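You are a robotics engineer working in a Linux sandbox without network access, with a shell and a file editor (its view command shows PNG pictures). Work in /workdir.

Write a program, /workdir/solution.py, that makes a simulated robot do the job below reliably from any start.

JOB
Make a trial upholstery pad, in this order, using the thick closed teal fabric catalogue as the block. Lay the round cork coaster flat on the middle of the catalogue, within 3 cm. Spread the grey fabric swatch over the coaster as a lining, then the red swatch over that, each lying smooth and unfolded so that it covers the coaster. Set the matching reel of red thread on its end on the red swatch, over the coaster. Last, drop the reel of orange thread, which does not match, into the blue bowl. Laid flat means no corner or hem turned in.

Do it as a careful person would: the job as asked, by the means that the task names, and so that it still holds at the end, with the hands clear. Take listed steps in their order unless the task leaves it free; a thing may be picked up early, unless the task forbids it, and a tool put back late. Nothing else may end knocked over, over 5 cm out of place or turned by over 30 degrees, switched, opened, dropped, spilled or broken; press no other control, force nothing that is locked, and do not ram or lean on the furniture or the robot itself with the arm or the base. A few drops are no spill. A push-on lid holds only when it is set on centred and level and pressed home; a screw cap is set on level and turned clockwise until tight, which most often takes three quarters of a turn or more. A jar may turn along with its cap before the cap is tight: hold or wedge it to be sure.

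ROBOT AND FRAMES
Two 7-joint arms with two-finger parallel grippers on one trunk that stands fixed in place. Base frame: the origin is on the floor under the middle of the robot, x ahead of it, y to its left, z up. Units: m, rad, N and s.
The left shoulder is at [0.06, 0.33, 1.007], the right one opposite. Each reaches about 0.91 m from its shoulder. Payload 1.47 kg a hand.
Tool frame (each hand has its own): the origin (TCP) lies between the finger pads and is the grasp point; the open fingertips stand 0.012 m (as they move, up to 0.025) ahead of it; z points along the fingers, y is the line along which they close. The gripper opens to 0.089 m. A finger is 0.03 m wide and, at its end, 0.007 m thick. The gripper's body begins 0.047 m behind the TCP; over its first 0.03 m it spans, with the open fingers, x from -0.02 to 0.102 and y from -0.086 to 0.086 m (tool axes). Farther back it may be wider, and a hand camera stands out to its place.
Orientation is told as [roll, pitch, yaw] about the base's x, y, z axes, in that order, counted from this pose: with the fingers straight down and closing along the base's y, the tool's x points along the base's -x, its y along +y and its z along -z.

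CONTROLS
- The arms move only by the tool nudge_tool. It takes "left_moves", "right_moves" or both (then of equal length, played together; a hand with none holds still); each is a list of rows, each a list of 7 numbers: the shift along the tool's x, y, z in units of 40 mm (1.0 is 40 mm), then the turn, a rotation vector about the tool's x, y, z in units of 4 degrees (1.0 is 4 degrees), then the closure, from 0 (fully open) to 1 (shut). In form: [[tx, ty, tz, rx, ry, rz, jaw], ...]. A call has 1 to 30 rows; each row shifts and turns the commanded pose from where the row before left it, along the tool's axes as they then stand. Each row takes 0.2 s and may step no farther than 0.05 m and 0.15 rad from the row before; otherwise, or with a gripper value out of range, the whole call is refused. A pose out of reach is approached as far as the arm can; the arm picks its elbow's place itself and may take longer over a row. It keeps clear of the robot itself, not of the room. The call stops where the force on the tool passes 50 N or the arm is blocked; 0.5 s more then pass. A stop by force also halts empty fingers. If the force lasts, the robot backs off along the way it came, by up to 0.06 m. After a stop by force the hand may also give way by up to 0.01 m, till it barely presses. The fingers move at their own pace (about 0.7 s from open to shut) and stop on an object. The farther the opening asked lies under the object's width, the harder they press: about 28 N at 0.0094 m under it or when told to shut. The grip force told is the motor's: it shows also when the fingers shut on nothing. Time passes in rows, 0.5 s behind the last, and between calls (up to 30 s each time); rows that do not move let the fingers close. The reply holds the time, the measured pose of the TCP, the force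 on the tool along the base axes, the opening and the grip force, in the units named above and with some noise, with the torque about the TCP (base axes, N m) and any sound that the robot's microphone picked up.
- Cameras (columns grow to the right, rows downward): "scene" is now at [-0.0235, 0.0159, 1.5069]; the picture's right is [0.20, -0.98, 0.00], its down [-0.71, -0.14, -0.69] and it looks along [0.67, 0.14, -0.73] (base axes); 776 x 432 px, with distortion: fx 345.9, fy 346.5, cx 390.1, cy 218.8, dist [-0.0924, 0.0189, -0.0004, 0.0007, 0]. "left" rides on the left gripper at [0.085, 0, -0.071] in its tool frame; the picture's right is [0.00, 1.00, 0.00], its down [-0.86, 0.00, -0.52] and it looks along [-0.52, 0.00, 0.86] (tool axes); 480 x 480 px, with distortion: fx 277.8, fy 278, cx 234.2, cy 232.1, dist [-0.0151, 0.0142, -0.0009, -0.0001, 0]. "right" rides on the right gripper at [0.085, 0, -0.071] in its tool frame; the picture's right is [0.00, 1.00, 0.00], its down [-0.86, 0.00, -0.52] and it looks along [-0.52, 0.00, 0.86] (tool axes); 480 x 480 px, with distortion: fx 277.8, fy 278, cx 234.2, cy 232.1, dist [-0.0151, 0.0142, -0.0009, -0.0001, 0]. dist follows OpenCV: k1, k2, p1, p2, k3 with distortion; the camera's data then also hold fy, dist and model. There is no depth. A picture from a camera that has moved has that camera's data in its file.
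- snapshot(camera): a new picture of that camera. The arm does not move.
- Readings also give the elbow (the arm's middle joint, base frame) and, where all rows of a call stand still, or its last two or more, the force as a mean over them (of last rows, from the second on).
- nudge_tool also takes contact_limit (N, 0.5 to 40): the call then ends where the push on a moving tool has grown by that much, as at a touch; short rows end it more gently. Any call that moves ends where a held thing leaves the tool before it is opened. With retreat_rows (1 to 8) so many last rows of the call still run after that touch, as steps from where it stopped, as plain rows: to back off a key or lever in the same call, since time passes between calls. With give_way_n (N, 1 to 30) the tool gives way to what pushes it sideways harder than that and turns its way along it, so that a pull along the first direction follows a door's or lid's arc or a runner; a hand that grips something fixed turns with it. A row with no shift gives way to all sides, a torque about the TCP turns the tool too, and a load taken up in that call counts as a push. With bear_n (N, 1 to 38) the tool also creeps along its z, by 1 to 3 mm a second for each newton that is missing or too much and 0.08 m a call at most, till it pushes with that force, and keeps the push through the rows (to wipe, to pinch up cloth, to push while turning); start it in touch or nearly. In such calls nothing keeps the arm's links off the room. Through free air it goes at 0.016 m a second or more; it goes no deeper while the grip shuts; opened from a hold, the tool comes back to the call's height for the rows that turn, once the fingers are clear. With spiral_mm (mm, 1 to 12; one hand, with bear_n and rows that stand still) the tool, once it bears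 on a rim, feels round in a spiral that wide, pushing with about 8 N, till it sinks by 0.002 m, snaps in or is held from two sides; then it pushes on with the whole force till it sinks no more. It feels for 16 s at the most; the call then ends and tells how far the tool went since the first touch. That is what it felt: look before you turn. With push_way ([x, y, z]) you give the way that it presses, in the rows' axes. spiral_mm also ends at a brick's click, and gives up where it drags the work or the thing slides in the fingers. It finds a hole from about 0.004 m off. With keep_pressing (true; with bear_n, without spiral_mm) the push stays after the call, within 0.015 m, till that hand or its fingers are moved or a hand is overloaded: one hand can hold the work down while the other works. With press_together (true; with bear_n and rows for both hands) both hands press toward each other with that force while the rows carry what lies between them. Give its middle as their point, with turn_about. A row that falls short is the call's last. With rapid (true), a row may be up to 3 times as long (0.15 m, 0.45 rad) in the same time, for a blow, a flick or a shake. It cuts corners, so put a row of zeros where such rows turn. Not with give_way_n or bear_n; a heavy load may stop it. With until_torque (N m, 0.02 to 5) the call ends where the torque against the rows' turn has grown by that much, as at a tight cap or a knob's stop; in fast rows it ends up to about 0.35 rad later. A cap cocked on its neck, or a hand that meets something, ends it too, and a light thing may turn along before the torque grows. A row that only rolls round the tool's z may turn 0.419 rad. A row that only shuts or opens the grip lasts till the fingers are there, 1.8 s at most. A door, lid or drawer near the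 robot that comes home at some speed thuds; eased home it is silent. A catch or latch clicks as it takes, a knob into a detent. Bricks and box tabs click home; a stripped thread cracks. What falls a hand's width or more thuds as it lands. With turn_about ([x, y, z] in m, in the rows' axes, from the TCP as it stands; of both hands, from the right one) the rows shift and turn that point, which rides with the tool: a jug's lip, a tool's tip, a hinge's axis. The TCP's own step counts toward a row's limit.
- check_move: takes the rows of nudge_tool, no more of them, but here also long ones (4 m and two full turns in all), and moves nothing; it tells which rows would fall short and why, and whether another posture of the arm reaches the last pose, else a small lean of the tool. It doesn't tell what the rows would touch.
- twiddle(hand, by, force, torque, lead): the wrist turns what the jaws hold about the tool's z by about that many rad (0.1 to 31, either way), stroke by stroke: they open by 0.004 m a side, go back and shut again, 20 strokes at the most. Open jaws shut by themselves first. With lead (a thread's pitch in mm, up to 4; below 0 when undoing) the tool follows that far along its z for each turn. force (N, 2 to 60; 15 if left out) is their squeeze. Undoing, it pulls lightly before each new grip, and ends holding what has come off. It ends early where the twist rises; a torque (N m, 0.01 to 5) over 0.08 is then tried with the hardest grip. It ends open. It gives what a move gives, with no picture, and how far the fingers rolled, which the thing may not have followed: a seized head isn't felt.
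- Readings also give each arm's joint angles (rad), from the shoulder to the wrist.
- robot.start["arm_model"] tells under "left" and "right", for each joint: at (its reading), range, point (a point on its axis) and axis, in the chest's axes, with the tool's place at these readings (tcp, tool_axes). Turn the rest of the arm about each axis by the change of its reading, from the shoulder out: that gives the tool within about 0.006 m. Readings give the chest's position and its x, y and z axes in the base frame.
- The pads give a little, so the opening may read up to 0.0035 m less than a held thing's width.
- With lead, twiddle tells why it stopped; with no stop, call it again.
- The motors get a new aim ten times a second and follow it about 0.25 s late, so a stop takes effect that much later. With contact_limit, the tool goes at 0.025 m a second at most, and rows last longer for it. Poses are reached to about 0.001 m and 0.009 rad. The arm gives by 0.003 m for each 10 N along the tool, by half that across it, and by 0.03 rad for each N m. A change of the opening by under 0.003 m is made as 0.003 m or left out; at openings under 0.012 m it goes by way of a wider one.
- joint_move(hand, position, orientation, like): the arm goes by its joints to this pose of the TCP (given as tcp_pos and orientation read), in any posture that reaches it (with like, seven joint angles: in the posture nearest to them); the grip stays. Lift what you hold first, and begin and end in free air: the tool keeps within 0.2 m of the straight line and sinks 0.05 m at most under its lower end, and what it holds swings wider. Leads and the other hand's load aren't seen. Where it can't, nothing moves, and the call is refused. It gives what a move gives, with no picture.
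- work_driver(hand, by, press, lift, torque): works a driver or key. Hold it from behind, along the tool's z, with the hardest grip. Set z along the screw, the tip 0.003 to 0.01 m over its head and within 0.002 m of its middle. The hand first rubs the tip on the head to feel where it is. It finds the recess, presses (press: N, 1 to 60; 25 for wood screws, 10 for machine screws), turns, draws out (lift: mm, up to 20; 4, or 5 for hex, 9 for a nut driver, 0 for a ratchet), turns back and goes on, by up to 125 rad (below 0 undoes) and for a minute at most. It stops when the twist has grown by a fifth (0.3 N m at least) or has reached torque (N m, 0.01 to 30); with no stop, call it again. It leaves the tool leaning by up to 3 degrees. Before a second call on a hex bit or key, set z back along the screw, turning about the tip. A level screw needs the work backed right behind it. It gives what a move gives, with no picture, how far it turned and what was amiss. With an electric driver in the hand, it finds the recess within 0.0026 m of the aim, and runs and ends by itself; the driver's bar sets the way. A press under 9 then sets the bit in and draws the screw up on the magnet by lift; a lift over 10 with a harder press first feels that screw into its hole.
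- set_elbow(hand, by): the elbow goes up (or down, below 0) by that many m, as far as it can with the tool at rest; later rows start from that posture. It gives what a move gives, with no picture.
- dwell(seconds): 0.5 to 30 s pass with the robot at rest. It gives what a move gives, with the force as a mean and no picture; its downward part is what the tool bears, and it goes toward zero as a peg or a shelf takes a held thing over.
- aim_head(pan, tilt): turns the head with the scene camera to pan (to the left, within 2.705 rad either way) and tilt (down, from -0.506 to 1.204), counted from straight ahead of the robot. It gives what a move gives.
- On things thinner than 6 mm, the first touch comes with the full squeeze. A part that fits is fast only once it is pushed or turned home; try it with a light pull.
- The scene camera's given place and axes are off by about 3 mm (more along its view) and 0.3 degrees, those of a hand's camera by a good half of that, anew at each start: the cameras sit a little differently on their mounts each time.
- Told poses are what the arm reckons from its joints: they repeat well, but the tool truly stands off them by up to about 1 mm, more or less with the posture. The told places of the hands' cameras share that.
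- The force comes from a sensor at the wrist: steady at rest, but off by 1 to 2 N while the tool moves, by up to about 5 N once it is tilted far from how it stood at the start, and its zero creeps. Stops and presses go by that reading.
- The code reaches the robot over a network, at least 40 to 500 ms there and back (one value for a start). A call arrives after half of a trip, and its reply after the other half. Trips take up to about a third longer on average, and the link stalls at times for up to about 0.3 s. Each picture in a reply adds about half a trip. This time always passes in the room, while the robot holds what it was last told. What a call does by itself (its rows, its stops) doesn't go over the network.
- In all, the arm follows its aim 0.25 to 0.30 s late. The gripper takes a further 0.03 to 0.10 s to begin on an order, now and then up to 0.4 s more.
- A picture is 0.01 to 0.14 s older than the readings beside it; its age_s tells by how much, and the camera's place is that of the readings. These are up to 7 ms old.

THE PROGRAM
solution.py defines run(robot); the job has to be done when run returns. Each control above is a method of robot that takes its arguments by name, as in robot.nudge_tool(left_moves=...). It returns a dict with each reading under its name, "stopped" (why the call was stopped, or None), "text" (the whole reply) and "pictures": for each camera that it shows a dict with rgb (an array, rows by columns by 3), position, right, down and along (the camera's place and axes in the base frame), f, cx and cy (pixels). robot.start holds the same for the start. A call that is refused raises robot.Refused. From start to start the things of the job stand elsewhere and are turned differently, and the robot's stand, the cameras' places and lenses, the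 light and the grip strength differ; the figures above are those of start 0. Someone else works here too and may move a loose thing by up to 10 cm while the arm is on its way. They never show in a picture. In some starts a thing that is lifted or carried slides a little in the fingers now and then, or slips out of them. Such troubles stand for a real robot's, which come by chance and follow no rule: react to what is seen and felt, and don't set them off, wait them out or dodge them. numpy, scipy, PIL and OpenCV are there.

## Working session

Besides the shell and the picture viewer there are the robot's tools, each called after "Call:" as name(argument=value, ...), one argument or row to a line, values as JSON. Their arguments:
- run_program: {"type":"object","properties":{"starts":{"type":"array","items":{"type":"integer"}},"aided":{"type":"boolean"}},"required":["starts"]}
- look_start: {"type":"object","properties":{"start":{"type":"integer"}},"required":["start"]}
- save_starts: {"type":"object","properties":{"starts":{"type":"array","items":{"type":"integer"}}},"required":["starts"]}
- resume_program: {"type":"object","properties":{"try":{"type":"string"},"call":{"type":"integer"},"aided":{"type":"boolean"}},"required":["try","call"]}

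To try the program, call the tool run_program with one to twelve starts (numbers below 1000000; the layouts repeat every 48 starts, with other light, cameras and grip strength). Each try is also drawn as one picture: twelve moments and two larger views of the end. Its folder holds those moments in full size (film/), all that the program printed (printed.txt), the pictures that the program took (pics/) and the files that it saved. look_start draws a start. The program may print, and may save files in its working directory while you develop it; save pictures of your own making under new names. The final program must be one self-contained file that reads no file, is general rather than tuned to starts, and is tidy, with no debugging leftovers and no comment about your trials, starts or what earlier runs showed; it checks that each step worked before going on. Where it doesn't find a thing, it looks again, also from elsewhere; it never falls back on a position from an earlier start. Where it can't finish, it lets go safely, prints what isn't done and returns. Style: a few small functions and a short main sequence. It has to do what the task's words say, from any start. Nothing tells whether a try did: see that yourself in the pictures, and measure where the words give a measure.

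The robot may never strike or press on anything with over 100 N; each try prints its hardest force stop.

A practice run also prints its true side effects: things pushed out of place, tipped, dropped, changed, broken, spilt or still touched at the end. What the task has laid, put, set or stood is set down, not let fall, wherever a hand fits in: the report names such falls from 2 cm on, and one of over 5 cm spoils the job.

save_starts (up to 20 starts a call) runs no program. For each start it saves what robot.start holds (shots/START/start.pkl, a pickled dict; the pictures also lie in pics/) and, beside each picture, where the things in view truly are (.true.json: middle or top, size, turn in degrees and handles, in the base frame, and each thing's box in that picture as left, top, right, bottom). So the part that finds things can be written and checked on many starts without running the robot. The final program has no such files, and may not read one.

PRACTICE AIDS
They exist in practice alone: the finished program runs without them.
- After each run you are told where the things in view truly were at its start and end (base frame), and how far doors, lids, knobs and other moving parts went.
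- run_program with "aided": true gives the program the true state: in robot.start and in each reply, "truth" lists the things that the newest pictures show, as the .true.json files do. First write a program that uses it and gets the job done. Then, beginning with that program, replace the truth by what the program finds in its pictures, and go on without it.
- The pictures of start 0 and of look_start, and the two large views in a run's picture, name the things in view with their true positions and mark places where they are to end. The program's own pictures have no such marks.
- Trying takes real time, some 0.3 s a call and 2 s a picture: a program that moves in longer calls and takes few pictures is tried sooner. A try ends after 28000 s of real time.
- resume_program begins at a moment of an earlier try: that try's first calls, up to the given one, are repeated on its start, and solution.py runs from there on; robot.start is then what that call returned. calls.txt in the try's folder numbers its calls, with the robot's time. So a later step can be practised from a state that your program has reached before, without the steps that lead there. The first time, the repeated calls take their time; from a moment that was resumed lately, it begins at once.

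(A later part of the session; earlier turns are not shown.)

Call:
run_program(
  starts=[288,289,290,291,292,293,294,295,296,297,298,299],
)

```text
start 288: the program ran to its end; ended at 355 s after 167 calls; force stops 0; side effects: none; picture: runs/094_start288/film.png
truly, at the start (base frame, m): coaster middle [0.641, 0.383, 0.753], turned 28.0 degrees; fabric catalogue middle [0.59, 0.103, 0.764], turned -160.0 degrees; fabric swatch middle [0.796, 0.089, 0.751], its own corners [[0.729, 0.153, 0.751], [0.733, 0.024, 0.751], [0.862, 0.026, 0.751], [0.858, 0.155, 0.751]], 100% lying open; coaster top [0.641, 0.383, 0.756], turned 28.0 degrees; fabric swatch middle [0.796, -0.071, 0.751], its own corners [[0.734, -0.003, 0.752], [0.728, -0.132, 0.751], [0.857, -0.139, 0.751], [0.863, -0.01, 0.751]], 100% lying open; thread spool middle [0.696, -0.119, 0.771], turned 113.0 degrees; thread spool middle [0.68, -0.194, 0.771], turned -163.0 degrees; slop bowl middle [0.54, -0.319, 0.793], turned -142.0 degrees; fabric catalogue cover middle [0.591, 0.1, 0.776], turned to -0.0 degrees (shut 0.0, open 178.0)
truly, at the end (base frame, m): fabric catalogue middle [0.59, 0.103, 0.764], turned -160.0 degrees; fabric swatch middle [0.591, 0.096, 0.783], its own corners [[0.503, 0.121, 0.779], [0.568, 0.01, 0.779], [0.678, 0.07, 0.779], [0.615, 0.183, 0.779]], 100% lying open; coaster top [0.589, 0.099, 0.784], turned 62.0 degrees; fabric swatch middle [0.588, 0.098, 0.785], its own corners [[0.502, 0.129, 0.781], [0.559, 0.013, 0.78], [0.674, 0.069, 0.781], [0.613, 0.184, 0.78]], 100% lying open; thread spool middle [0.587, 0.1, 0.808], turned 163.0 degrees; thread spool middle [0.553, -0.343, 0.77], turned -79.0 degrees; slop bowl middle [0.54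, -0.319, 0.793], turned -142.0 degrees
truly, parts that move: fabric catalogue cover turns from 0 (shut) to 178 (open) degrees: -0 at the start, -0 to -0 on the way, -0 at the end; sewing drawer slides from 0 (shut) to 320 (open) mm: 0 at the start, 0 to 0 on the way, 0 at the end; sticky lint roll turns from 0 (shut) to 360 (open) degrees: -0 at the start, -0 to -0 on the way, -0 at the end; dial turns from 0 (shut) to 355 (open) degrees: 0 at the start, 0 to 0 on the way, 0 at the end

start 289: the program ran to its end; ended at 291 s after 164 calls; force stops 0; side effects: none; picture: runs/094_start289/film.png
truly, at the start (base frame, m): coaster middle [0.464, 0.333, 0.753], turned 51.0 degrees; fabric catalogue middle [0.509, 0.04, 0.764], turned 4.0 degrees; fabric swatch middle [0.746, 0.089, 0.751], its own corners [[0.679, 0.153, 0.751], [0.683, 0.024, 0.751], [0.812, 0.026, 0.751], [0.808, 0.155, 0.751]], 100% lying open; coaster top [0.464, 0.333, 0.756], turned 51.0 degrees; fabric swatch middle [0.746, -0.071, 0.751], its own corners [[0.684, -0.003, 0.752], [0.678, -0.132, 0.751], [0.807, -0.139, 0.751], [0.813, -0.01, 0.751]], 100% lying open; thread spool middle [0.623, -0.195, 0.771], turned -170.0 degrees; thread spool middle [0.48, -0.146, 0.771], turned 84.0 degrees; slop bowl middle [0.451, -0.433, 0.793], turned -170.0 degrees; fabric catalogue cover middle [0.509, 0.044, 0.776], turned to -0.0 degrees (shut 0.0, open 178.0); spare sofa leg middle [0.75, -0.26, 0.879], turned -86.0 degrees; spare corner block middle [0.75, -0.26, 0.769], turned -86.0 degrees
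truly, at the end (base frame, m): fabric catalogue middle [0.509, 0.04, 0.764], turned 4.0 degrees; fabric swatch middle [0.51, 0.035, 0.783], its own corners [[0.435, 0.089, 0.779], [0.458, -0.038, 0.779], [0.582, -0.019, 0.779], [0.562, 0.108, 0.779]], 100% lying open; coaster top [0.507, 0.039, 0.784], turned 80.0 degrees; fabric swatch middle [0.503, 0.042, 0.785], its own corners [[0.439, 0.107, 0.779], [0.439, -0.022, 0.779], [0.568, -0.021, 0.781], [0.562, 0.108, 0.781]], 100% lying open; thread spool middle [0.505, 0.04, 0.808], turned -145.0 degrees; thread spool middle [0.45, -0.433, 0.777], turned 35.0 degrees; slop bowl middle [0.451, -0.433, 0.793], turned -170.0 degrees
truly, parts that move: fabric catalogue cover turns from 0 (shut) to 178 (open) degrees: -0 at the start, -0 to -0 on the way, -0 at the end; sewing drawer slides from 0 (shut) to 320 (open) mm: 0 at the start, 0 to 0 on the way, 0 at the end; sticky lint roll turns from 0 (shut) to 360 (open) degrees: -0 at the start, -0 to -0 on the way, -0 at the end; dial turns from 0 (shut) to 355 (open) degrees: 0 at the start, 0 to 0 on the way, 0 at the end; linen drawer slides from 0 (shut) to 320 (open) mm: 0 at the start, 0 to 0 on the way, 0 at the end

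start 290: the program ran to its end; ended at 319 s after 182 calls; force stops 0; side effects: none; picture: runs/094_start290/film.png
truly, at the start (base frame, m): coaster middle [0.544, 0.41, 0.753], turned -28.0 degrees; fabric catalogue middle [0.658, 0.021, 0.764], turned -91.0 degrees; fabric swatch middle [0.846, 0.139, 0.751], its own corners [[0.779, 0.203, 0.751], [0.783, 0.074, 0.751], [0.912, 0.076, 0.751], [0.908, 0.205, 0.751]], 100% lying open; coaster top [0.544, 0.41, 0.756], turned -28.0 degrees; fabric swatch middle [0.846, -0.021, 0.751], its own corners [[0.784, 0.047, 0.752], [0.778, -0.082, 0.751], [0.907, -0.089, 0.751], [0.913, 0.04, 0.751]], 100% lying open; thread spool middle [0.576, -0.253, 0.771], turned -138.0 degrees; thread spool middle [0.655, -0.287, 0.771], turned -177.0 degrees; slop bowl middle [0.619, -0.493, 0.793], turned -159.0 degrees
truly, at the end (base frame, m): fabric catalogue middle [0.658, 0.021, 0.764], turned -91.0 degrees; fabric swatch middle [0.664, 0.012, 0.783], its own corners [[0.601, 0.078, 0.779], [0.6, -0.051, 0.779], [0.729, -0.051, 0.779], [0.723, 0.078, 0.779]], 100% lying open; coaster top [0.661, 0.018, 0.784], turned 8.0 degrees; fabric swatch middle [0.667, 0.015, 0.785], its own corners [[0.594, 0.07, 0.78], [0.615, -0.057, 0.78], [0.736, -0.042, 0.779], [0.721, 0.086, 0.78]], 100% lying open; thread spool middle [0.658, 0.02, 0.808], turned -121.0 degrees; thread spool middle [0.619, -0.491, 0.777], turned 162.0 degrees; slop bowl middle [0.619, -0.493, 0.793], turned -159.0 degrees
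truly, parts that move: fabric catalogue cover turns from 0 (shut) to 178 (open) degrees: -0 at the start, -0 to -0 on the way, -0 at the end; sewing drawer slides from 0 (shut) to 320 (open) mm: 0 at the start, 0 to 0 on the way, 0 at the end; sticky lint roll turns from 0 (shut) to 360 (open) degrees: -0 at the start, -0 to -0 on the way, -0 at the end; dial turns from 0 (shut) to 355 (open) degrees: 0 at the start, 0 to 0 on the way, 0 at the end; linen drawer slides from 0 (shut) to 320 (open) mm: 0 at the start, 0 to 0 on the way, 0 at the end; iron heat dial turns from 0 (shut) to 270 (open) degrees: 0 at the start, 0 to 0 on the way, 0 at the end

start 291: the program ran to its end; ended at 346 s after 183 calls; force stops 0; side effects: none; picture: runs/094_start291/film.png
truly, at the start (base frame, m): coaster middle [0.552, 0.323, 0.753], turned 71.0 degrees; fabric catalogue middle [0.547, 0.047, 0.764], turned 124.0 degrees; fabric swatch middle [0.796, 0.139, 0.751], its own corners [[0.729, 0.203, 0.751], [0.733, 0.074, 0.751], [0.862, 0.076, 0.751], [0.858, 0.205, 0.751]], 100% lying open; coaster top [0.552, 0.323, 0.756], turned 71.0 degrees; fabric swatch middle [0.796, -0.021, 0.751], its own corners [[0.734, 0.047, 0.752], [0.728, -0.082, 0.751], [0.857, -0.089, 0.751], [0.863, 0.04, 0.751]], 100% lying open; thread spool middle [0.459, -0.324, 0.771], turned -14.0 degrees; thread spool middle [0.652, -0.207, 0.771], turned 132.0 degrees; slop bowl middle [0.615, -0.463, 0.793], turned -83.0 degrees; fabric catalogue cover middle [0.544, 0.045, 0.776], turned to -0.0 degrees (shut 0.0, open 178.0); spare sofa leg middle [0.8, -0.21, 0.879], turned -86.0 degrees
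truly, at the end (base frame, m): fabric catalogue middle [0.547, 0.047, 0.764], turned 124.0 degrees; fabric swatch middle [0.551, 0.033, 0.783], its own corners [[0.562, 0.123, 0.779], [0.461, 0.043, 0.779], [0.542, -0.057, 0.779], [0.64, 0.027, 0.779]], 100% lying open; coaster top [0.552, 0.043, 0.784], turned 98.0 degrees; fabric swatch middle [0.556, 0.044, 0.786], its own corners [[0.464, 0.049, 0.781], [0.553, -0.045, 0.781], [0.645, 0.035, 0.779], [0.561, 0.133, 0.779]], 100% lying open; thread spool middle [0.551, 0.044, 0.808], turned -8.0 degrees; thread spool middle [0.615, -0.464, 0.777], turned 104.0 degrees; slop bowl middle [0.615, -0.463, 0.793], turned -83.0 degrees
truly, parts that move: fabric catalogue cover turns from 0 (shut) to 178 (open) degrees: -0 at the start, -0 to -0 on the way, -0 at the end; sewing drawer slides from 0 (shut) to 320 (open) mm: 0 at the start, 0 to 0 on the way, 0 at the end; sticky lint roll turns from 0 (shut) to 360 (open) degrees: -0 at the start, -0 to -0 on the way, -0 at the end; dial turns from 0 (shut) to 355 (open) degrees: 0 at the start, 0 to 0 on the way, 0 at the end; linen drawer slides from 0 (shut) to 320 (open) mm: 0 at the start, 0 to 0 on the way, 0 at the end; iron heat dial turns from 0 (shut) to 270 (open) degrees: 0 at the start, 0 to 0 on the way, 0 at the end

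start 292: the program ran to its end; ended at 319 s after 171 calls; force stops 0; side effects: none; picture: runs/094_start292/film.png
truly, at the start (base frame, m): coaster middle [0.559, 0.408, 0.753], turned -94.0 degrees; fabric catalogue middle [0.505, 0.144, 0.764], turned -76.0 degrees; fabric swatch middle [0.746, 0.039, 0.751], its own corners [[0.679, 0.103, 0.751], [0.683, -0.026, 0.751], [0.812, -0.024, 0.751], [0.808, 0.105, 0.751]], 100% lying open; coaster top [0.559, 0.408, 0.756], turned -94.0 degrees; fabric swatch middle [0.746, -0.121, 0.751], its own corners [[0.684, -0.052, 0.752], [0.678, -0.182, 0.751], [0.807, -0.189, 0.751], [0.813, -0.059, 0.751]], 100% lying open; thread spool middle [0.541, -0.255, 0.771], turned 114.0 degrees; thread spool middle [0.426, -0.358, 0.771], turned 81.0 degrees; slop bowl middle [0.469, -0.495, 0.793], turned 80.0 degrees; fabric catalogue cover middle [0.508, 0.144, 0.776], turned to -0.0 degrees (shut 0.0, open 178.0)
truly, at the end (base frame, m): fabric catalogue middle [0.505, 0.144, 0.764], turned -76.0 degrees; fabric swatch middle [0.501, 0.142, 0.783], its own corners [[0.416, 0.178, 0.779], [0.466, 0.059, 0.779], [0.583, 0.104, 0.779], [0.536, 0.225, 0.779]], 100% lying open; coaster top [0.502, 0.147, 0.784], turned -64.0 degrees; fabric swatch middle [0.506, 0.134, 0.785], its own corners [[0.424, 0.174, 0.782], [0.468, 0.052, 0.78], [0.588, 0.097, 0.78], [0.54, 0.217, 0.781]], 100% lying open; thread spool middle [0.501, 0.148, 0.808], turned 154.0 degrees; thread spool middle [0.47, -0.494, 0.777], turned 113.0 degrees; slop bowl middle [0.469, -0.495, 0.793], turned 80.0 degrees
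truly, parts that move: fabric catalogue cover turns from 0 (shut) to 178 (open) degrees: -0 at the start, -0 to -0 on the way, -0 at the end; sewing drawer slides from 0 (shut) to 320 (open) mm: 0 at the start, 0 to 0 on the way, 0 at the end; sticky lint roll turns from 0 (shut) to 360 (open) degrees: -0 at the start, -0 to -0 on the way, -0 at the end; dial turns from 0 (shut) to 355 (open) degrees: 0 at the start, 0 to 0 on the way, 0 at the end; linen drawer slides from 0 (shut) to 320 (open) mm: 0 at the start, 0 to 0 on the way, 0 at the end

start 293: the program ran to its end; ended at 274 s after 158 calls; force stops 0; side effects: none; picture: runs/094_start293/film.png
truly, at the start (base frame, m): coaster middle [0.643, 0.293, 0.753], turned -49.0 degrees; fabric catalogue middle [0.581, -0.08, 0.764], turned -64.0 degrees; fabric swatch middle [0.846, 0.039, 0.751], its own corners [[0.779, 0.103, 0.751], [0.783, -0.026, 0.751], [0.912, -0.024, 0.751], [0.908, 0.105, 0.751]], 100% lying open; coaster top [0.643, 0.293, 0.756], turned -49.0 degrees; fabric swatch middle [0.846, -0.121, 0.751], its own corners [[0.784, -0.052, 0.752], [0.778, -0.182, 0.751], [0.907, -0.189, 0.751], [0.913, -0.059, 0.751]], 100% lying open; thread spool middle [0.746, -0.205, 0.771], turned -121.0 degrees; thread spool middle [0.64, -0.358, 0.771], turned 117.0 degrees; slop bowl middle [0.558, -0.515, 0.793], turned 97.0 degrees; fabric catalogue cover middle [0.584, -0.078, 0.776], turned to -0.0 degrees (shut 0.0, open 178.0)
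truly, at the end (base frame, m): fabric catalogue middle [0.581, -0.08, 0.764], turned -64.0 degrees; fabric swatch middle [0.589, -0.078, 0.783], its own corners [[0.632, 0.003, 0.779], [0.509, -0.037, 0.779], [0.549, -0.159, 0.779], [0.67, -0.115, 0.779]], 100% lying open; coaster top [0.584, -0.08, 0.784], turned -28.0 degrees; fabric swatch middle [0.589, -0.079, 0.785], its own corners [[0.498, -0.064, 0.779], [0.574, -0.167, 0.779], [0.677, -0.097, 0.779], [0.604, 0.009, 0.779]], 100% lying open; thread spool middle [0.583, -0.077, 0.808], turned -91.0 degrees; thread spool middle [0.559, -0.515, 0.777], turned 93.0 degrees; slop bowl middle [0.558, -0.515, 0.793], turned 97.0 degrees
truly, parts that move: fabric catalogue cover turns from 0 (shut) to 178 (open) degrees: -0 at the start, -0 to -0 on the way, -0 at the end; sewing drawer slides from 0 (shut) to 320 (open) mm: 0 at the start, 0 to 0 on the way, 0 at the end; sticky lint roll turns from 0 (shut) to 360 (open) degrees: -0 at the start, -0 to -0 on the way, -0 at the end; dial turns from 0 (shut) to 355 (open) degrees: 0 at the start, 0 to 0 on the way, 0 at the end; linen drawer slides from 0 (shut) to 320 (open) mm: 0 at the start, 0 to 0 on the way, 0 at the end

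start 294: the program ran to its end; ended at 310 s after 162 calls; force stops 0; side effects: none; picture: runs/094_start294/film.png
truly, at the start (base frame, m): coaster middle [0.623, 0.451, 0.753], turned -83.0 degrees; fabric catalogue middle [0.555, 0.243, 0.764], turned 77.0 degrees; fabric swatch middle [0.796, 0.089, 0.751], its own corners [[0.729, 0.153, 0.751], [0.733, 0.024, 0.751], [0.862, 0.026, 0.751], [0.858, 0.155, 0.751]], 100% lying open; coaster top [0.623, 0.451, 0.756], turned -83.0 degrees; fabric swatch middle [0.796, -0.071, 0.751], its own corners [[0.734, -0.003, 0.752], [0.728, -0.132, 0.751], [0.857, -0.139, 0.751], [0.863, -0.01, 0.751]], 100% lying open; thread spool middle [0.704, -0.253, 0.771], turned -29.0 degrees; thread spool middle [0.464, -0.158, 0.771], turned -93.0 degrees; slop bowl middle [0.592, -0.487, 0.793], turned 132.0 degrees
truly, at the end (base frame, m): fabric catalogue middle [0.555, 0.243, 0.764], turned 77.0 degrees; fabric swatch middle [0.56, 0.243, 0.783], its own corners [[0.505, 0.316, 0.779], [0.489, 0.188, 0.779], [0.616, 0.172, 0.779], [0.627, 0.301, 0.779]], 100% lying open; coaster top [0.555, 0.244, 0.784], turned -64.0 degrees; fabric swatch middle [0.56, 0.24, 0.786], its own corners [[0.487, 0.183, 0.781], [0.616, 0.169, 0.781], [0.632, 0.293, 0.78], [0.505, 0.311, 0.781]], 100% lying open; thread spool middle [0.558, 0.245, 0.808], turned 13.0 degrees; thread spool middle [0.594, -0.489, 0.777], turned -133.0 degrees; slop bowl middle [0.592, -0.487, 0.793], turned 132.0 degrees
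truly, parts that move: fabric catalogue cover turns from 0 (shut) to 178 (open) degrees: -0 at the start, -0 to -0 on the way, -0 at the end; sticky lint roll turns from 0 (shut) to 360 (open) degrees: -0 at the start, -0 to -0 on the way, -0 at the end; sewing drawer slides from 0 (shut) to 320 (open) mm: 0 at the start, 0 to 0 on the way, 0 at the end; dial turns from 0 (shut) to 355 (open) degrees: 0 at the start, 0 to 0 on the way, 0 at the end; linen drawer slides from 0 (shut) to 320 (open) mm: 0 at the start, 0 to 0 on the way, 0 at the end

start 295: the program ran to its end; ended at 409 s after 209 calls; force stops 0; side effects: none; picture: runs/094_start295/film.png
truly, at the start (base frame, m): coaster middle [0.663, 0.301, 0.753], turned 46.0 degrees; fabric catalogue middle [0.571, -0.091, 0.764], turned -91.0 degrees; fabric swatch middle [0.846, 0.089, 0.751], its own corners [[0.779, 0.153, 0.751], [0.783, 0.024, 0.751], [0.912, 0.026, 0.751], [0.908, 0.155, 0.751]], 100% lying open; coaster top [0.663, 0.301, 0.756], turned 46.0 degrees; fabric swatch middle [0.846, -0.071, 0.751], its own corners [[0.784, -0.003, 0.752], [0.778, -0.132, 0.751], [0.907, -0.139, 0.751], [0.913, -0.01, 0.751]], 100% lying open; thread spool middle [0.586, -0.368, 0.771], turned -175.0 degrees; thread spool middle [0.697, -0.107, 0.771], turned -76.0 degrees; slop bowl middle [0.594, -0.496, 0.793], turned -147.0 degrees; fabric catalogue cover middle [0.575, -0.091, 0.776], turned to -0.0 degrees (shut 0.0, open 178.0)
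truly, at the end (base frame, m): fabric catalogue middle [0.572, -0.091, 0.764], turned -91.0 degrees; fabric swatch middle [0.573, -0.093, 0.783], its own corners [[0.508, -0.03, 0.779], [0.514, -0.159, 0.779], [0.64, -0.154, 0.78], [0.63, -0.025, 0.779]], 99% lying open; coaster top [0.569, -0.089, 0.784], turned 80.0 degrees; fabric swatch middle [0.569, -0.093, 0.786], its own corners [[0.504, -0.027, 0.781], [0.506, -0.156, 0.78], [0.631, -0.158, 0.783], [0.632, -0.029, 0.781]], 100% lying open; thread spool middle [0.568, -0.092, 0.808], turned -115.0 degrees; thread spool middle [0.593, -0.497, 0.777], turned -128.0 degrees; slop bowl middle [0.594, -0.496, 0.793], turned -147.0 degrees
truly, parts that move: fabric catalogue cover turns from 0 (shut) to 178 (open) degrees: -0 at the start, -0 to -0 on the way, -0 at the end; sewing drawer slides from 0 (shut) to 320 (open) mm: 0 at the start, 0 to 0 on the way, 0 at the end; sticky lint roll turns from 0 (shut) to 360 (open) degrees: -0 at the start, -0 to -0 on the way, -0 at the end; dial turns from 0 (shut) to 355 (open) degrees: 0 at the start, 0 to 0 on the way, 0 at the end; linen drawer slides from 0 (shut) to 320 (open) mm: 0 at the start, 0 to 0 on the way, 0 at the end

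start 296: the program ran to its end; ended at 321 s after 182 calls; force stops 0; side effects: none; picture: runs/094_start296/film.png
truly, at the start (base frame, m): coaster middle [0.705, 0.432, 0.753], turned -30.0 degrees; fabric catalogue middle [0.637, 0.142, 0.764], turned -95.0 degrees; fabric swatch middle [0.846, 0.089, 0.751], its own corners [[0.779, 0.153, 0.751], [0.783, 0.024, 0.751], [0.912, 0.026, 0.751], [0.908, 0.155, 0.751]], 100% lying open; coaster top [0.705, 0.432, 0.756], turned -30.0 degrees; fabric swatch middle [0.846, -0.071, 0.751], its own corners [[0.784, -0.003, 0.752], [0.778, -0.132, 0.751], [0.907, -0.139, 0.751], [0.913, -0.01, 0.751]], 100% lying open; thread spool middle [0.535, -0.229, 0.771], turned -139.0 degrees; thread spool middle [0.582, -0.13, 0.771], turned 29.0 degrees; slop bowl middle [0.665, -0.297, 0.793], turned -169.0 degrees
truly, at the end (base frame, m): fabric catalogue middle [0.637, 0.142, 0.764], turned -95.0 degrees; fabric swatch middle [0.644, 0.138, 0.783], its own corners [[0.573, 0.195, 0.779], [0.588, 0.067, 0.779], [0.716, 0.082, 0.779], [0.698, 0.21, 0.779]], 100% lying open; coaster top [0.645, 0.137, 0.784], turned -8.0 degrees; fabric swatch middle [0.644, 0.135, 0.785], its own corners [[0.573, 0.076, 0.781], [0.702, 0.068, 0.779], [0.714, 0.19, 0.779], [0.587, 0.204, 0.78]], 100% lying open; thread spool middle [0.644, 0.135, 0.808], turned -113.0 degrees; thread spool middle [0.666, -0.298, 0.777], turned 84.0 degrees; slop bowl middle [0.665, -0.297, 0.793], turned -169.0 degrees
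truly, parts that move: fabric catalogue cover turns from 0 (shut) to 178 (open) degrees: -0 at the start, -0 to -0 on the way, -0 at the end; sewing drawer slides from 0 (shut) to 320 (open) mm: 0 at the start, 0 to 0 on the way, 0 at the end; sticky lint roll turns from 0 (shut) to 360 (open) degrees: -0 at the start, -0 to -0 on the way, -0 at the end; dial turns from 0 (shut) to 355 (open) degrees: 0 at the start, 0 to 0 on the way, 0 at the end

start 297: the program ran to its end; ended at 332 s after 153 calls; force stops 0; side effects: none; picture: runs/094_start297/film.png
truly, at the start (base frame, m): coaster middle [0.472, 0.295, 0.753], turned 172.0 degrees; fabric catalogue middle [0.483, 0.025, 0.764], turned 79.0 degrees; fabric swatch middle [0.746, 0.089, 0.751], its own corners [[0.679, 0.153, 0.751], [0.683, 0.024, 0.751], [0.812, 0.026, 0.751], [0.808, 0.155, 0.751]], 100% lying open; coaster top [0.472, 0.295, 0.756], turned 172.0 degrees; fabric swatch middle [0.746, -0.071, 0.751], its own corners [[0.684, -0.003, 0.752], [0.678, -0.132, 0.751], [0.807, -0.139, 0.751], [0.813, -0.01, 0.751]], 100% lying open; thread spool middle [0.638, -0.241, 0.771], turned -56.0 degrees; thread spool middle [0.542, -0.157, 0.771], turned 52.0 degrees; slop bowl middle [0.463, -0.338, 0.793], turned -171.0 degrees; fabric catalogue cover middle [0.48, 0.025, 0.776], turned to -0.0 degrees (shut 0.0, open 178.0)
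truly, at the end (base frame, m): fabric catalogue middle [0.483, 0.025, 0.764], turned 79.0 degrees; fabric swatch middle [0.484, 0.024, 0.783], its own corners [[0.429, 0.098, 0.779], [0.413, -0.03, 0.779], [0.536, -0.049, 0.779], [0.556, 0.079, 0.779]], 100% lying open; coaster top [0.483, 0.026, 0.784], turned -172.0 degrees; fabric swatch middle [0.489, 0.023, 0.785], its own corners [[0.421, -0.038, 0.781], [0.549, -0.042, 0.78], [0.558, 0.082, 0.781], [0.429, 0.09, 0.781]], 100% lying open; thread spool middle [0.484, 0.028, 0.808], turned -9.0 degrees; thread spool middle [0.463, -0.338, 0.777], turned 38.0 degrees; slop bowl middle [0.463, -0.338, 0.793], turned -171.0 degrees
truly, parts that move: fabric catalogue cover turns from 0 (shut) to 178 (open) degrees: -0 at the start, -0 to -0 on the way, -0 at the end; sticky lint roll turns from 0 (shut) to 360 (open) degrees: -0 at the start, -0 to -0 on the way, -0 at the end; sewing drawer slides from 0 (shut) to 320 (open) mm: 0 at the start, 0 to 0 on the way, 0 at the end; dial turns from 0 (shut) to 355 (open) degrees: 0 at the start, 0 to 0 on the way, 0 at the end

start 298: the program ran to its end; ended at 354 s after 188 calls; force stops 0; side effects: none; picture: runs/094_start298/film.png
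truly, at the start (base frame, m): coaster middle [0.711, 0.282, 0.753], turned -87.0 degrees; fabric catalogue middle [0.595, 0.049, 0.764], turned -90.0 degrees; fabric swatch middle [0.846, 0.089, 0.751], its own corners [[0.779, 0.153, 0.751], [0.783, 0.024, 0.751], [0.912, 0.026, 0.751], [0.908, 0.155, 0.751]], 100% lying open; coaster top [0.711, 0.282, 0.756], turned -87.0 degrees; fabric swatch middle [0.846, -0.071, 0.751], its own corners [[0.784, -0.003, 0.752], [0.778, -0.132, 0.751], [0.907, -0.139, 0.751], [0.913, -0.01, 0.751]], 100% lying open; thread spool middle [0.505, -0.251, 0.771], turned -31.0 degrees; thread spool middle [0.554, -0.311, 0.771], turned -132.0 degrees; slop bowl middle [0.608, -0.479, 0.793], turned 131.0 degrees; fabric catalogue cover middle [0.598, 0.049, 0.776], turned to -0.0 degrees (shut 0.0, open 178.0)
truly, at the end (base frame, m): fabric catalogue middle [0.595, 0.049, 0.764], turned -90.0 degrees; fabric swatch middle [0.599, 0.047, 0.783], its own corners [[0.525, 0.1, 0.779], [0.548, -0.027, 0.779], [0.674, -0.004, 0.779], [0.646, 0.123, 0.779]], 100% lying open; coaster top [0.597, 0.045, 0.784], turned -64.0 degrees; fabric swatch middle [0.6, 0.046, 0.785], its own corners [[0.528, 0.103, 0.781], [0.545, -0.025, 0.78], [0.667, -0.013, 0.78], [0.656, 0.116, 0.78]], 100% lying open; thread spool middle [0.596, 0.047, 0.808], turned -6.0 degrees; thread spool middle [0.608, -0.48, 0.777], turned -167.0 degrees; slop bowl middle [0.608, -0.479, 0.793], turned 131.0 degrees
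truly, parts that move: fabric catalogue cover turns from 0 (shut) to 178 (open) degrees: -0 at the start, -0 to -0 on the way, -0 at the end; sewing drawer slides from 0 (shut) to 320 (open) mm: 0 at the start, 0 to 0 on the way, 0 at the end; sticky lint roll turns from 0 (shut) to 360 (open) degrees: -0 at the start, -0 to -0 on the way, -0 at the end; dial turns from 0 (shut) to 355 (open) degrees: 0 at the start, 0 to 0 on the way, 0 at the end; linen drawer slides from 0 (shut) to 320 (open) mm: 0 at the start, 0 to 0 on the way, 0 at the end

start 299: the program ran to its end; ended at 304 s after 154 calls; force stops 0; side effects: none; picture: runs/094_start299/film.png
truly, at the start (base frame, m): coaster middle [0.66, 0.389, 0.753], turned 87.0 degrees; fabric catalogue middle [0.575, -0.053, 0.764], turned -176.0 degrees; fabric swatch middle [0.846, 0.039, 0.751], its own corners [[0.779, 0.103, 0.751], [0.783, -0.026, 0.751], [0.912, -0.024, 0.751], [0.908, 0.105, 0.751]], 100% lying open; coaster top [0.66, 0.389, 0.756], turned 87.0 degrees; fabric swatch middle [0.846, -0.121, 0.751], its own corners [[0.784, -0.053, 0.752], [0.778, -0.182, 0.751], [0.907, -0.189, 0.751], [0.913, -0.06, 0.751]], 100% lying open; thread spool middle [0.619, -0.298, 0.771], turned -30.0 degrees; thread spool middle [0.72, -0.382, 0.771], turned -88.0 degrees; slop bowl middle [0.58, -0.426, 0.793], turned 27.0 degrees; fabric catalogue cover middle [0.575, -0.056, 0.776], turned to -0.0 degrees (shut 0.0, open 178.0)
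truly, at the end (base frame, m): fabric catalogue middle [0.575, -0.053, 0.764], turned -176.0 degrees; fabric swatch middle [0.573, -0.06, 0.783], its own corners [[0.487, -0.032, 0.779], [0.548, -0.147, 0.779], [0.661, -0.085, 0.779], [0.594, 0.025, 0.779]], 100% lying open; coaster top [0.579, -0.054, 0.784], turned 110.0 degrees; fabric swatch middle [0.578, -0.054, 0.785], its own corners [[0.507, 0.004, 0.781], [0.523, -0.124, 0.779], [0.646, -0.111, 0.779], [0.634, 0.017, 0.779]], 100% lying open; thread spool middle [0.579, -0.051, 0.808], turned 41.0 degrees; thread spool middle [0.581, -0.426, 0.777], turned -20.0 degrees; slop bowl middle [0.58, -0.426, 0.793], turned 27.0 degrees
truly, parts that move: fabric catalogue cover turns from 0 (shut) to 178 (open) degrees: -0 at the start, -0 to -0 on the way, -0 at the end; sewing drawer slides from 0 (shut) to 320 (open) mm: 0 at the start, 0 to 0 on the way, 0 at the end; sticky lint roll turns from 0 (shut) to 360 (open) degrees: -0 at the start, -0 to -0 on the way, -0 at the end; dial turns from 0 (shut) to 355 (open) degrees: 0 at the start, 0 to 0 on the way, 0 at the end; linen drawer slides from 0 (shut) to 320 (open) mm: 0 at the start, 0 to 0 on the way, 0 at the end
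```

```bash
cd /workdir; python3 tools/pads.py 094
```

```text
(no output)
```

View /workdir/view/t.jpg

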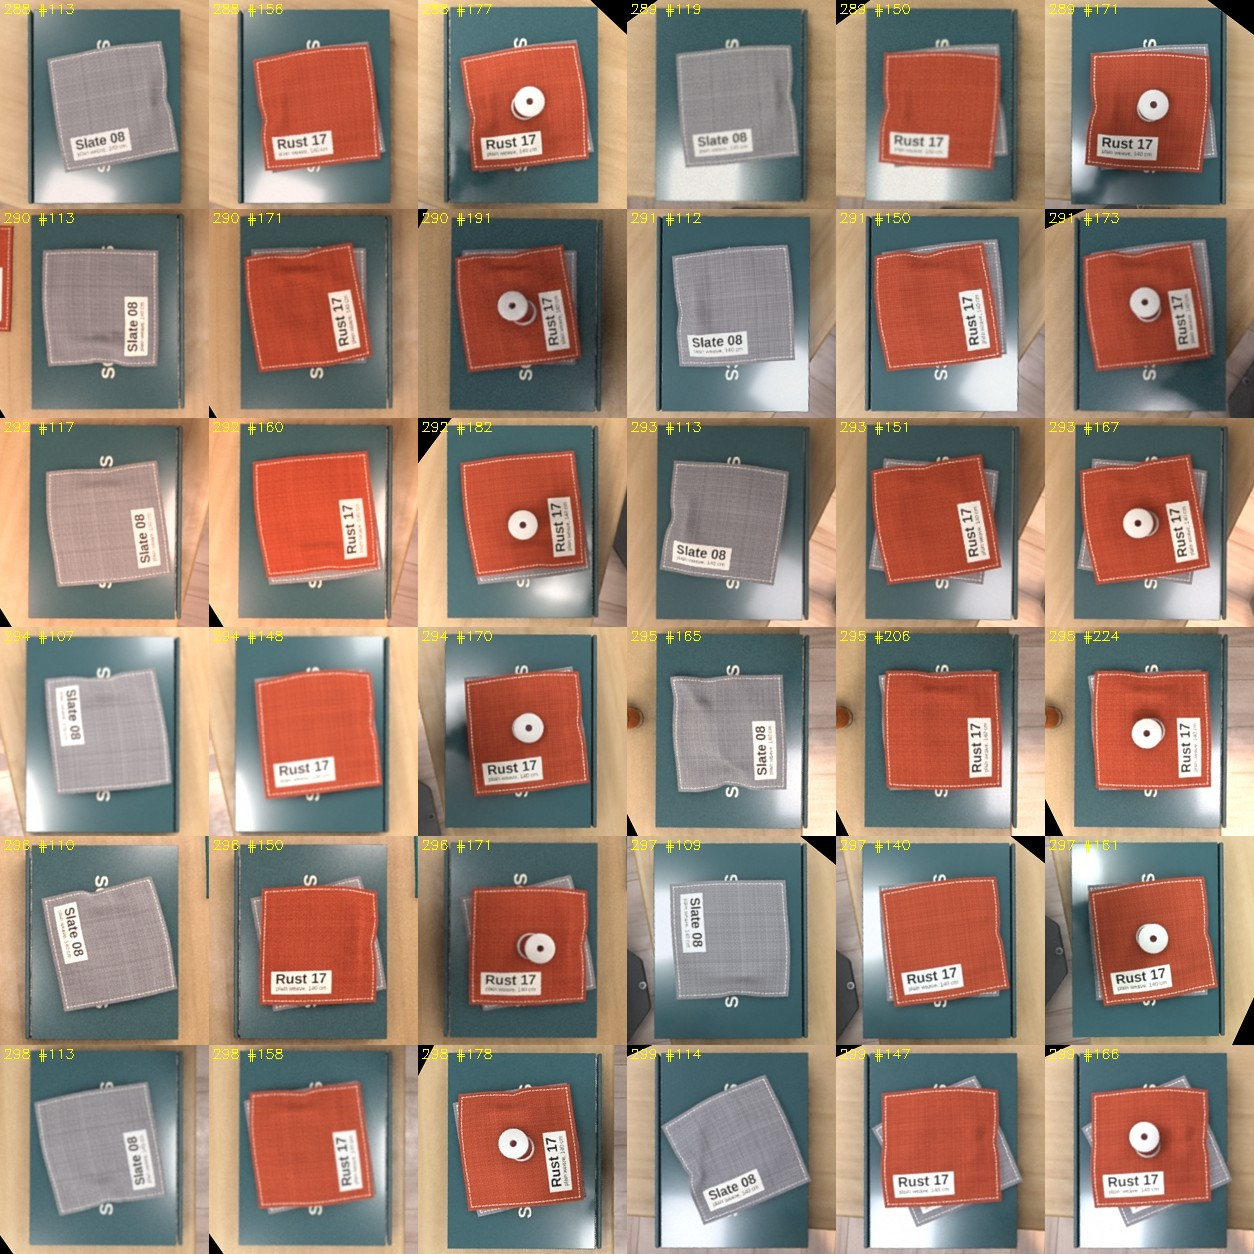

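```bash
cd /workdir && md5sum solution.py && wc -l solution.py && ls | head -50 && ls -d */094* 2>/dev/null; find . -maxdepth 3 -name "*094*" | head
```

```text
83a75246c890c0df3d7ca793e7d8d8b7  solution.py
1182 solution.py
build.sh
dev
pics
runs
shots
solution.py
src
start0
tools
view
runs/094_start288
runs/094_start289
runs/094_start290
runs/094_start291
runs/094_start292
runs/094_start293
runs/094_start294
runs/094_start295
runs/094_start296
runs/094_start297
runs/094_start298
runs/094_start299
./runs/094_start297
./runs/094_start299
./runs/094_start294
./runs/094_start293
./runs/094_start295
./runs/094_start298
./runs/094_start290
./runs/094_start289
./runs/094_start296
./runs/094_start288
```

```bash
cd /workdir && for s in 288 295; do echo == $s; ls runs/094_start$s; cat runs/094_start$s/printed.txt; done
```

```text
== 288
calls.txt
film
film.png
pics
printed.txt
solution.py
== 295
calls.txt
film
film.png
pics
printed.txt
solution.py
```

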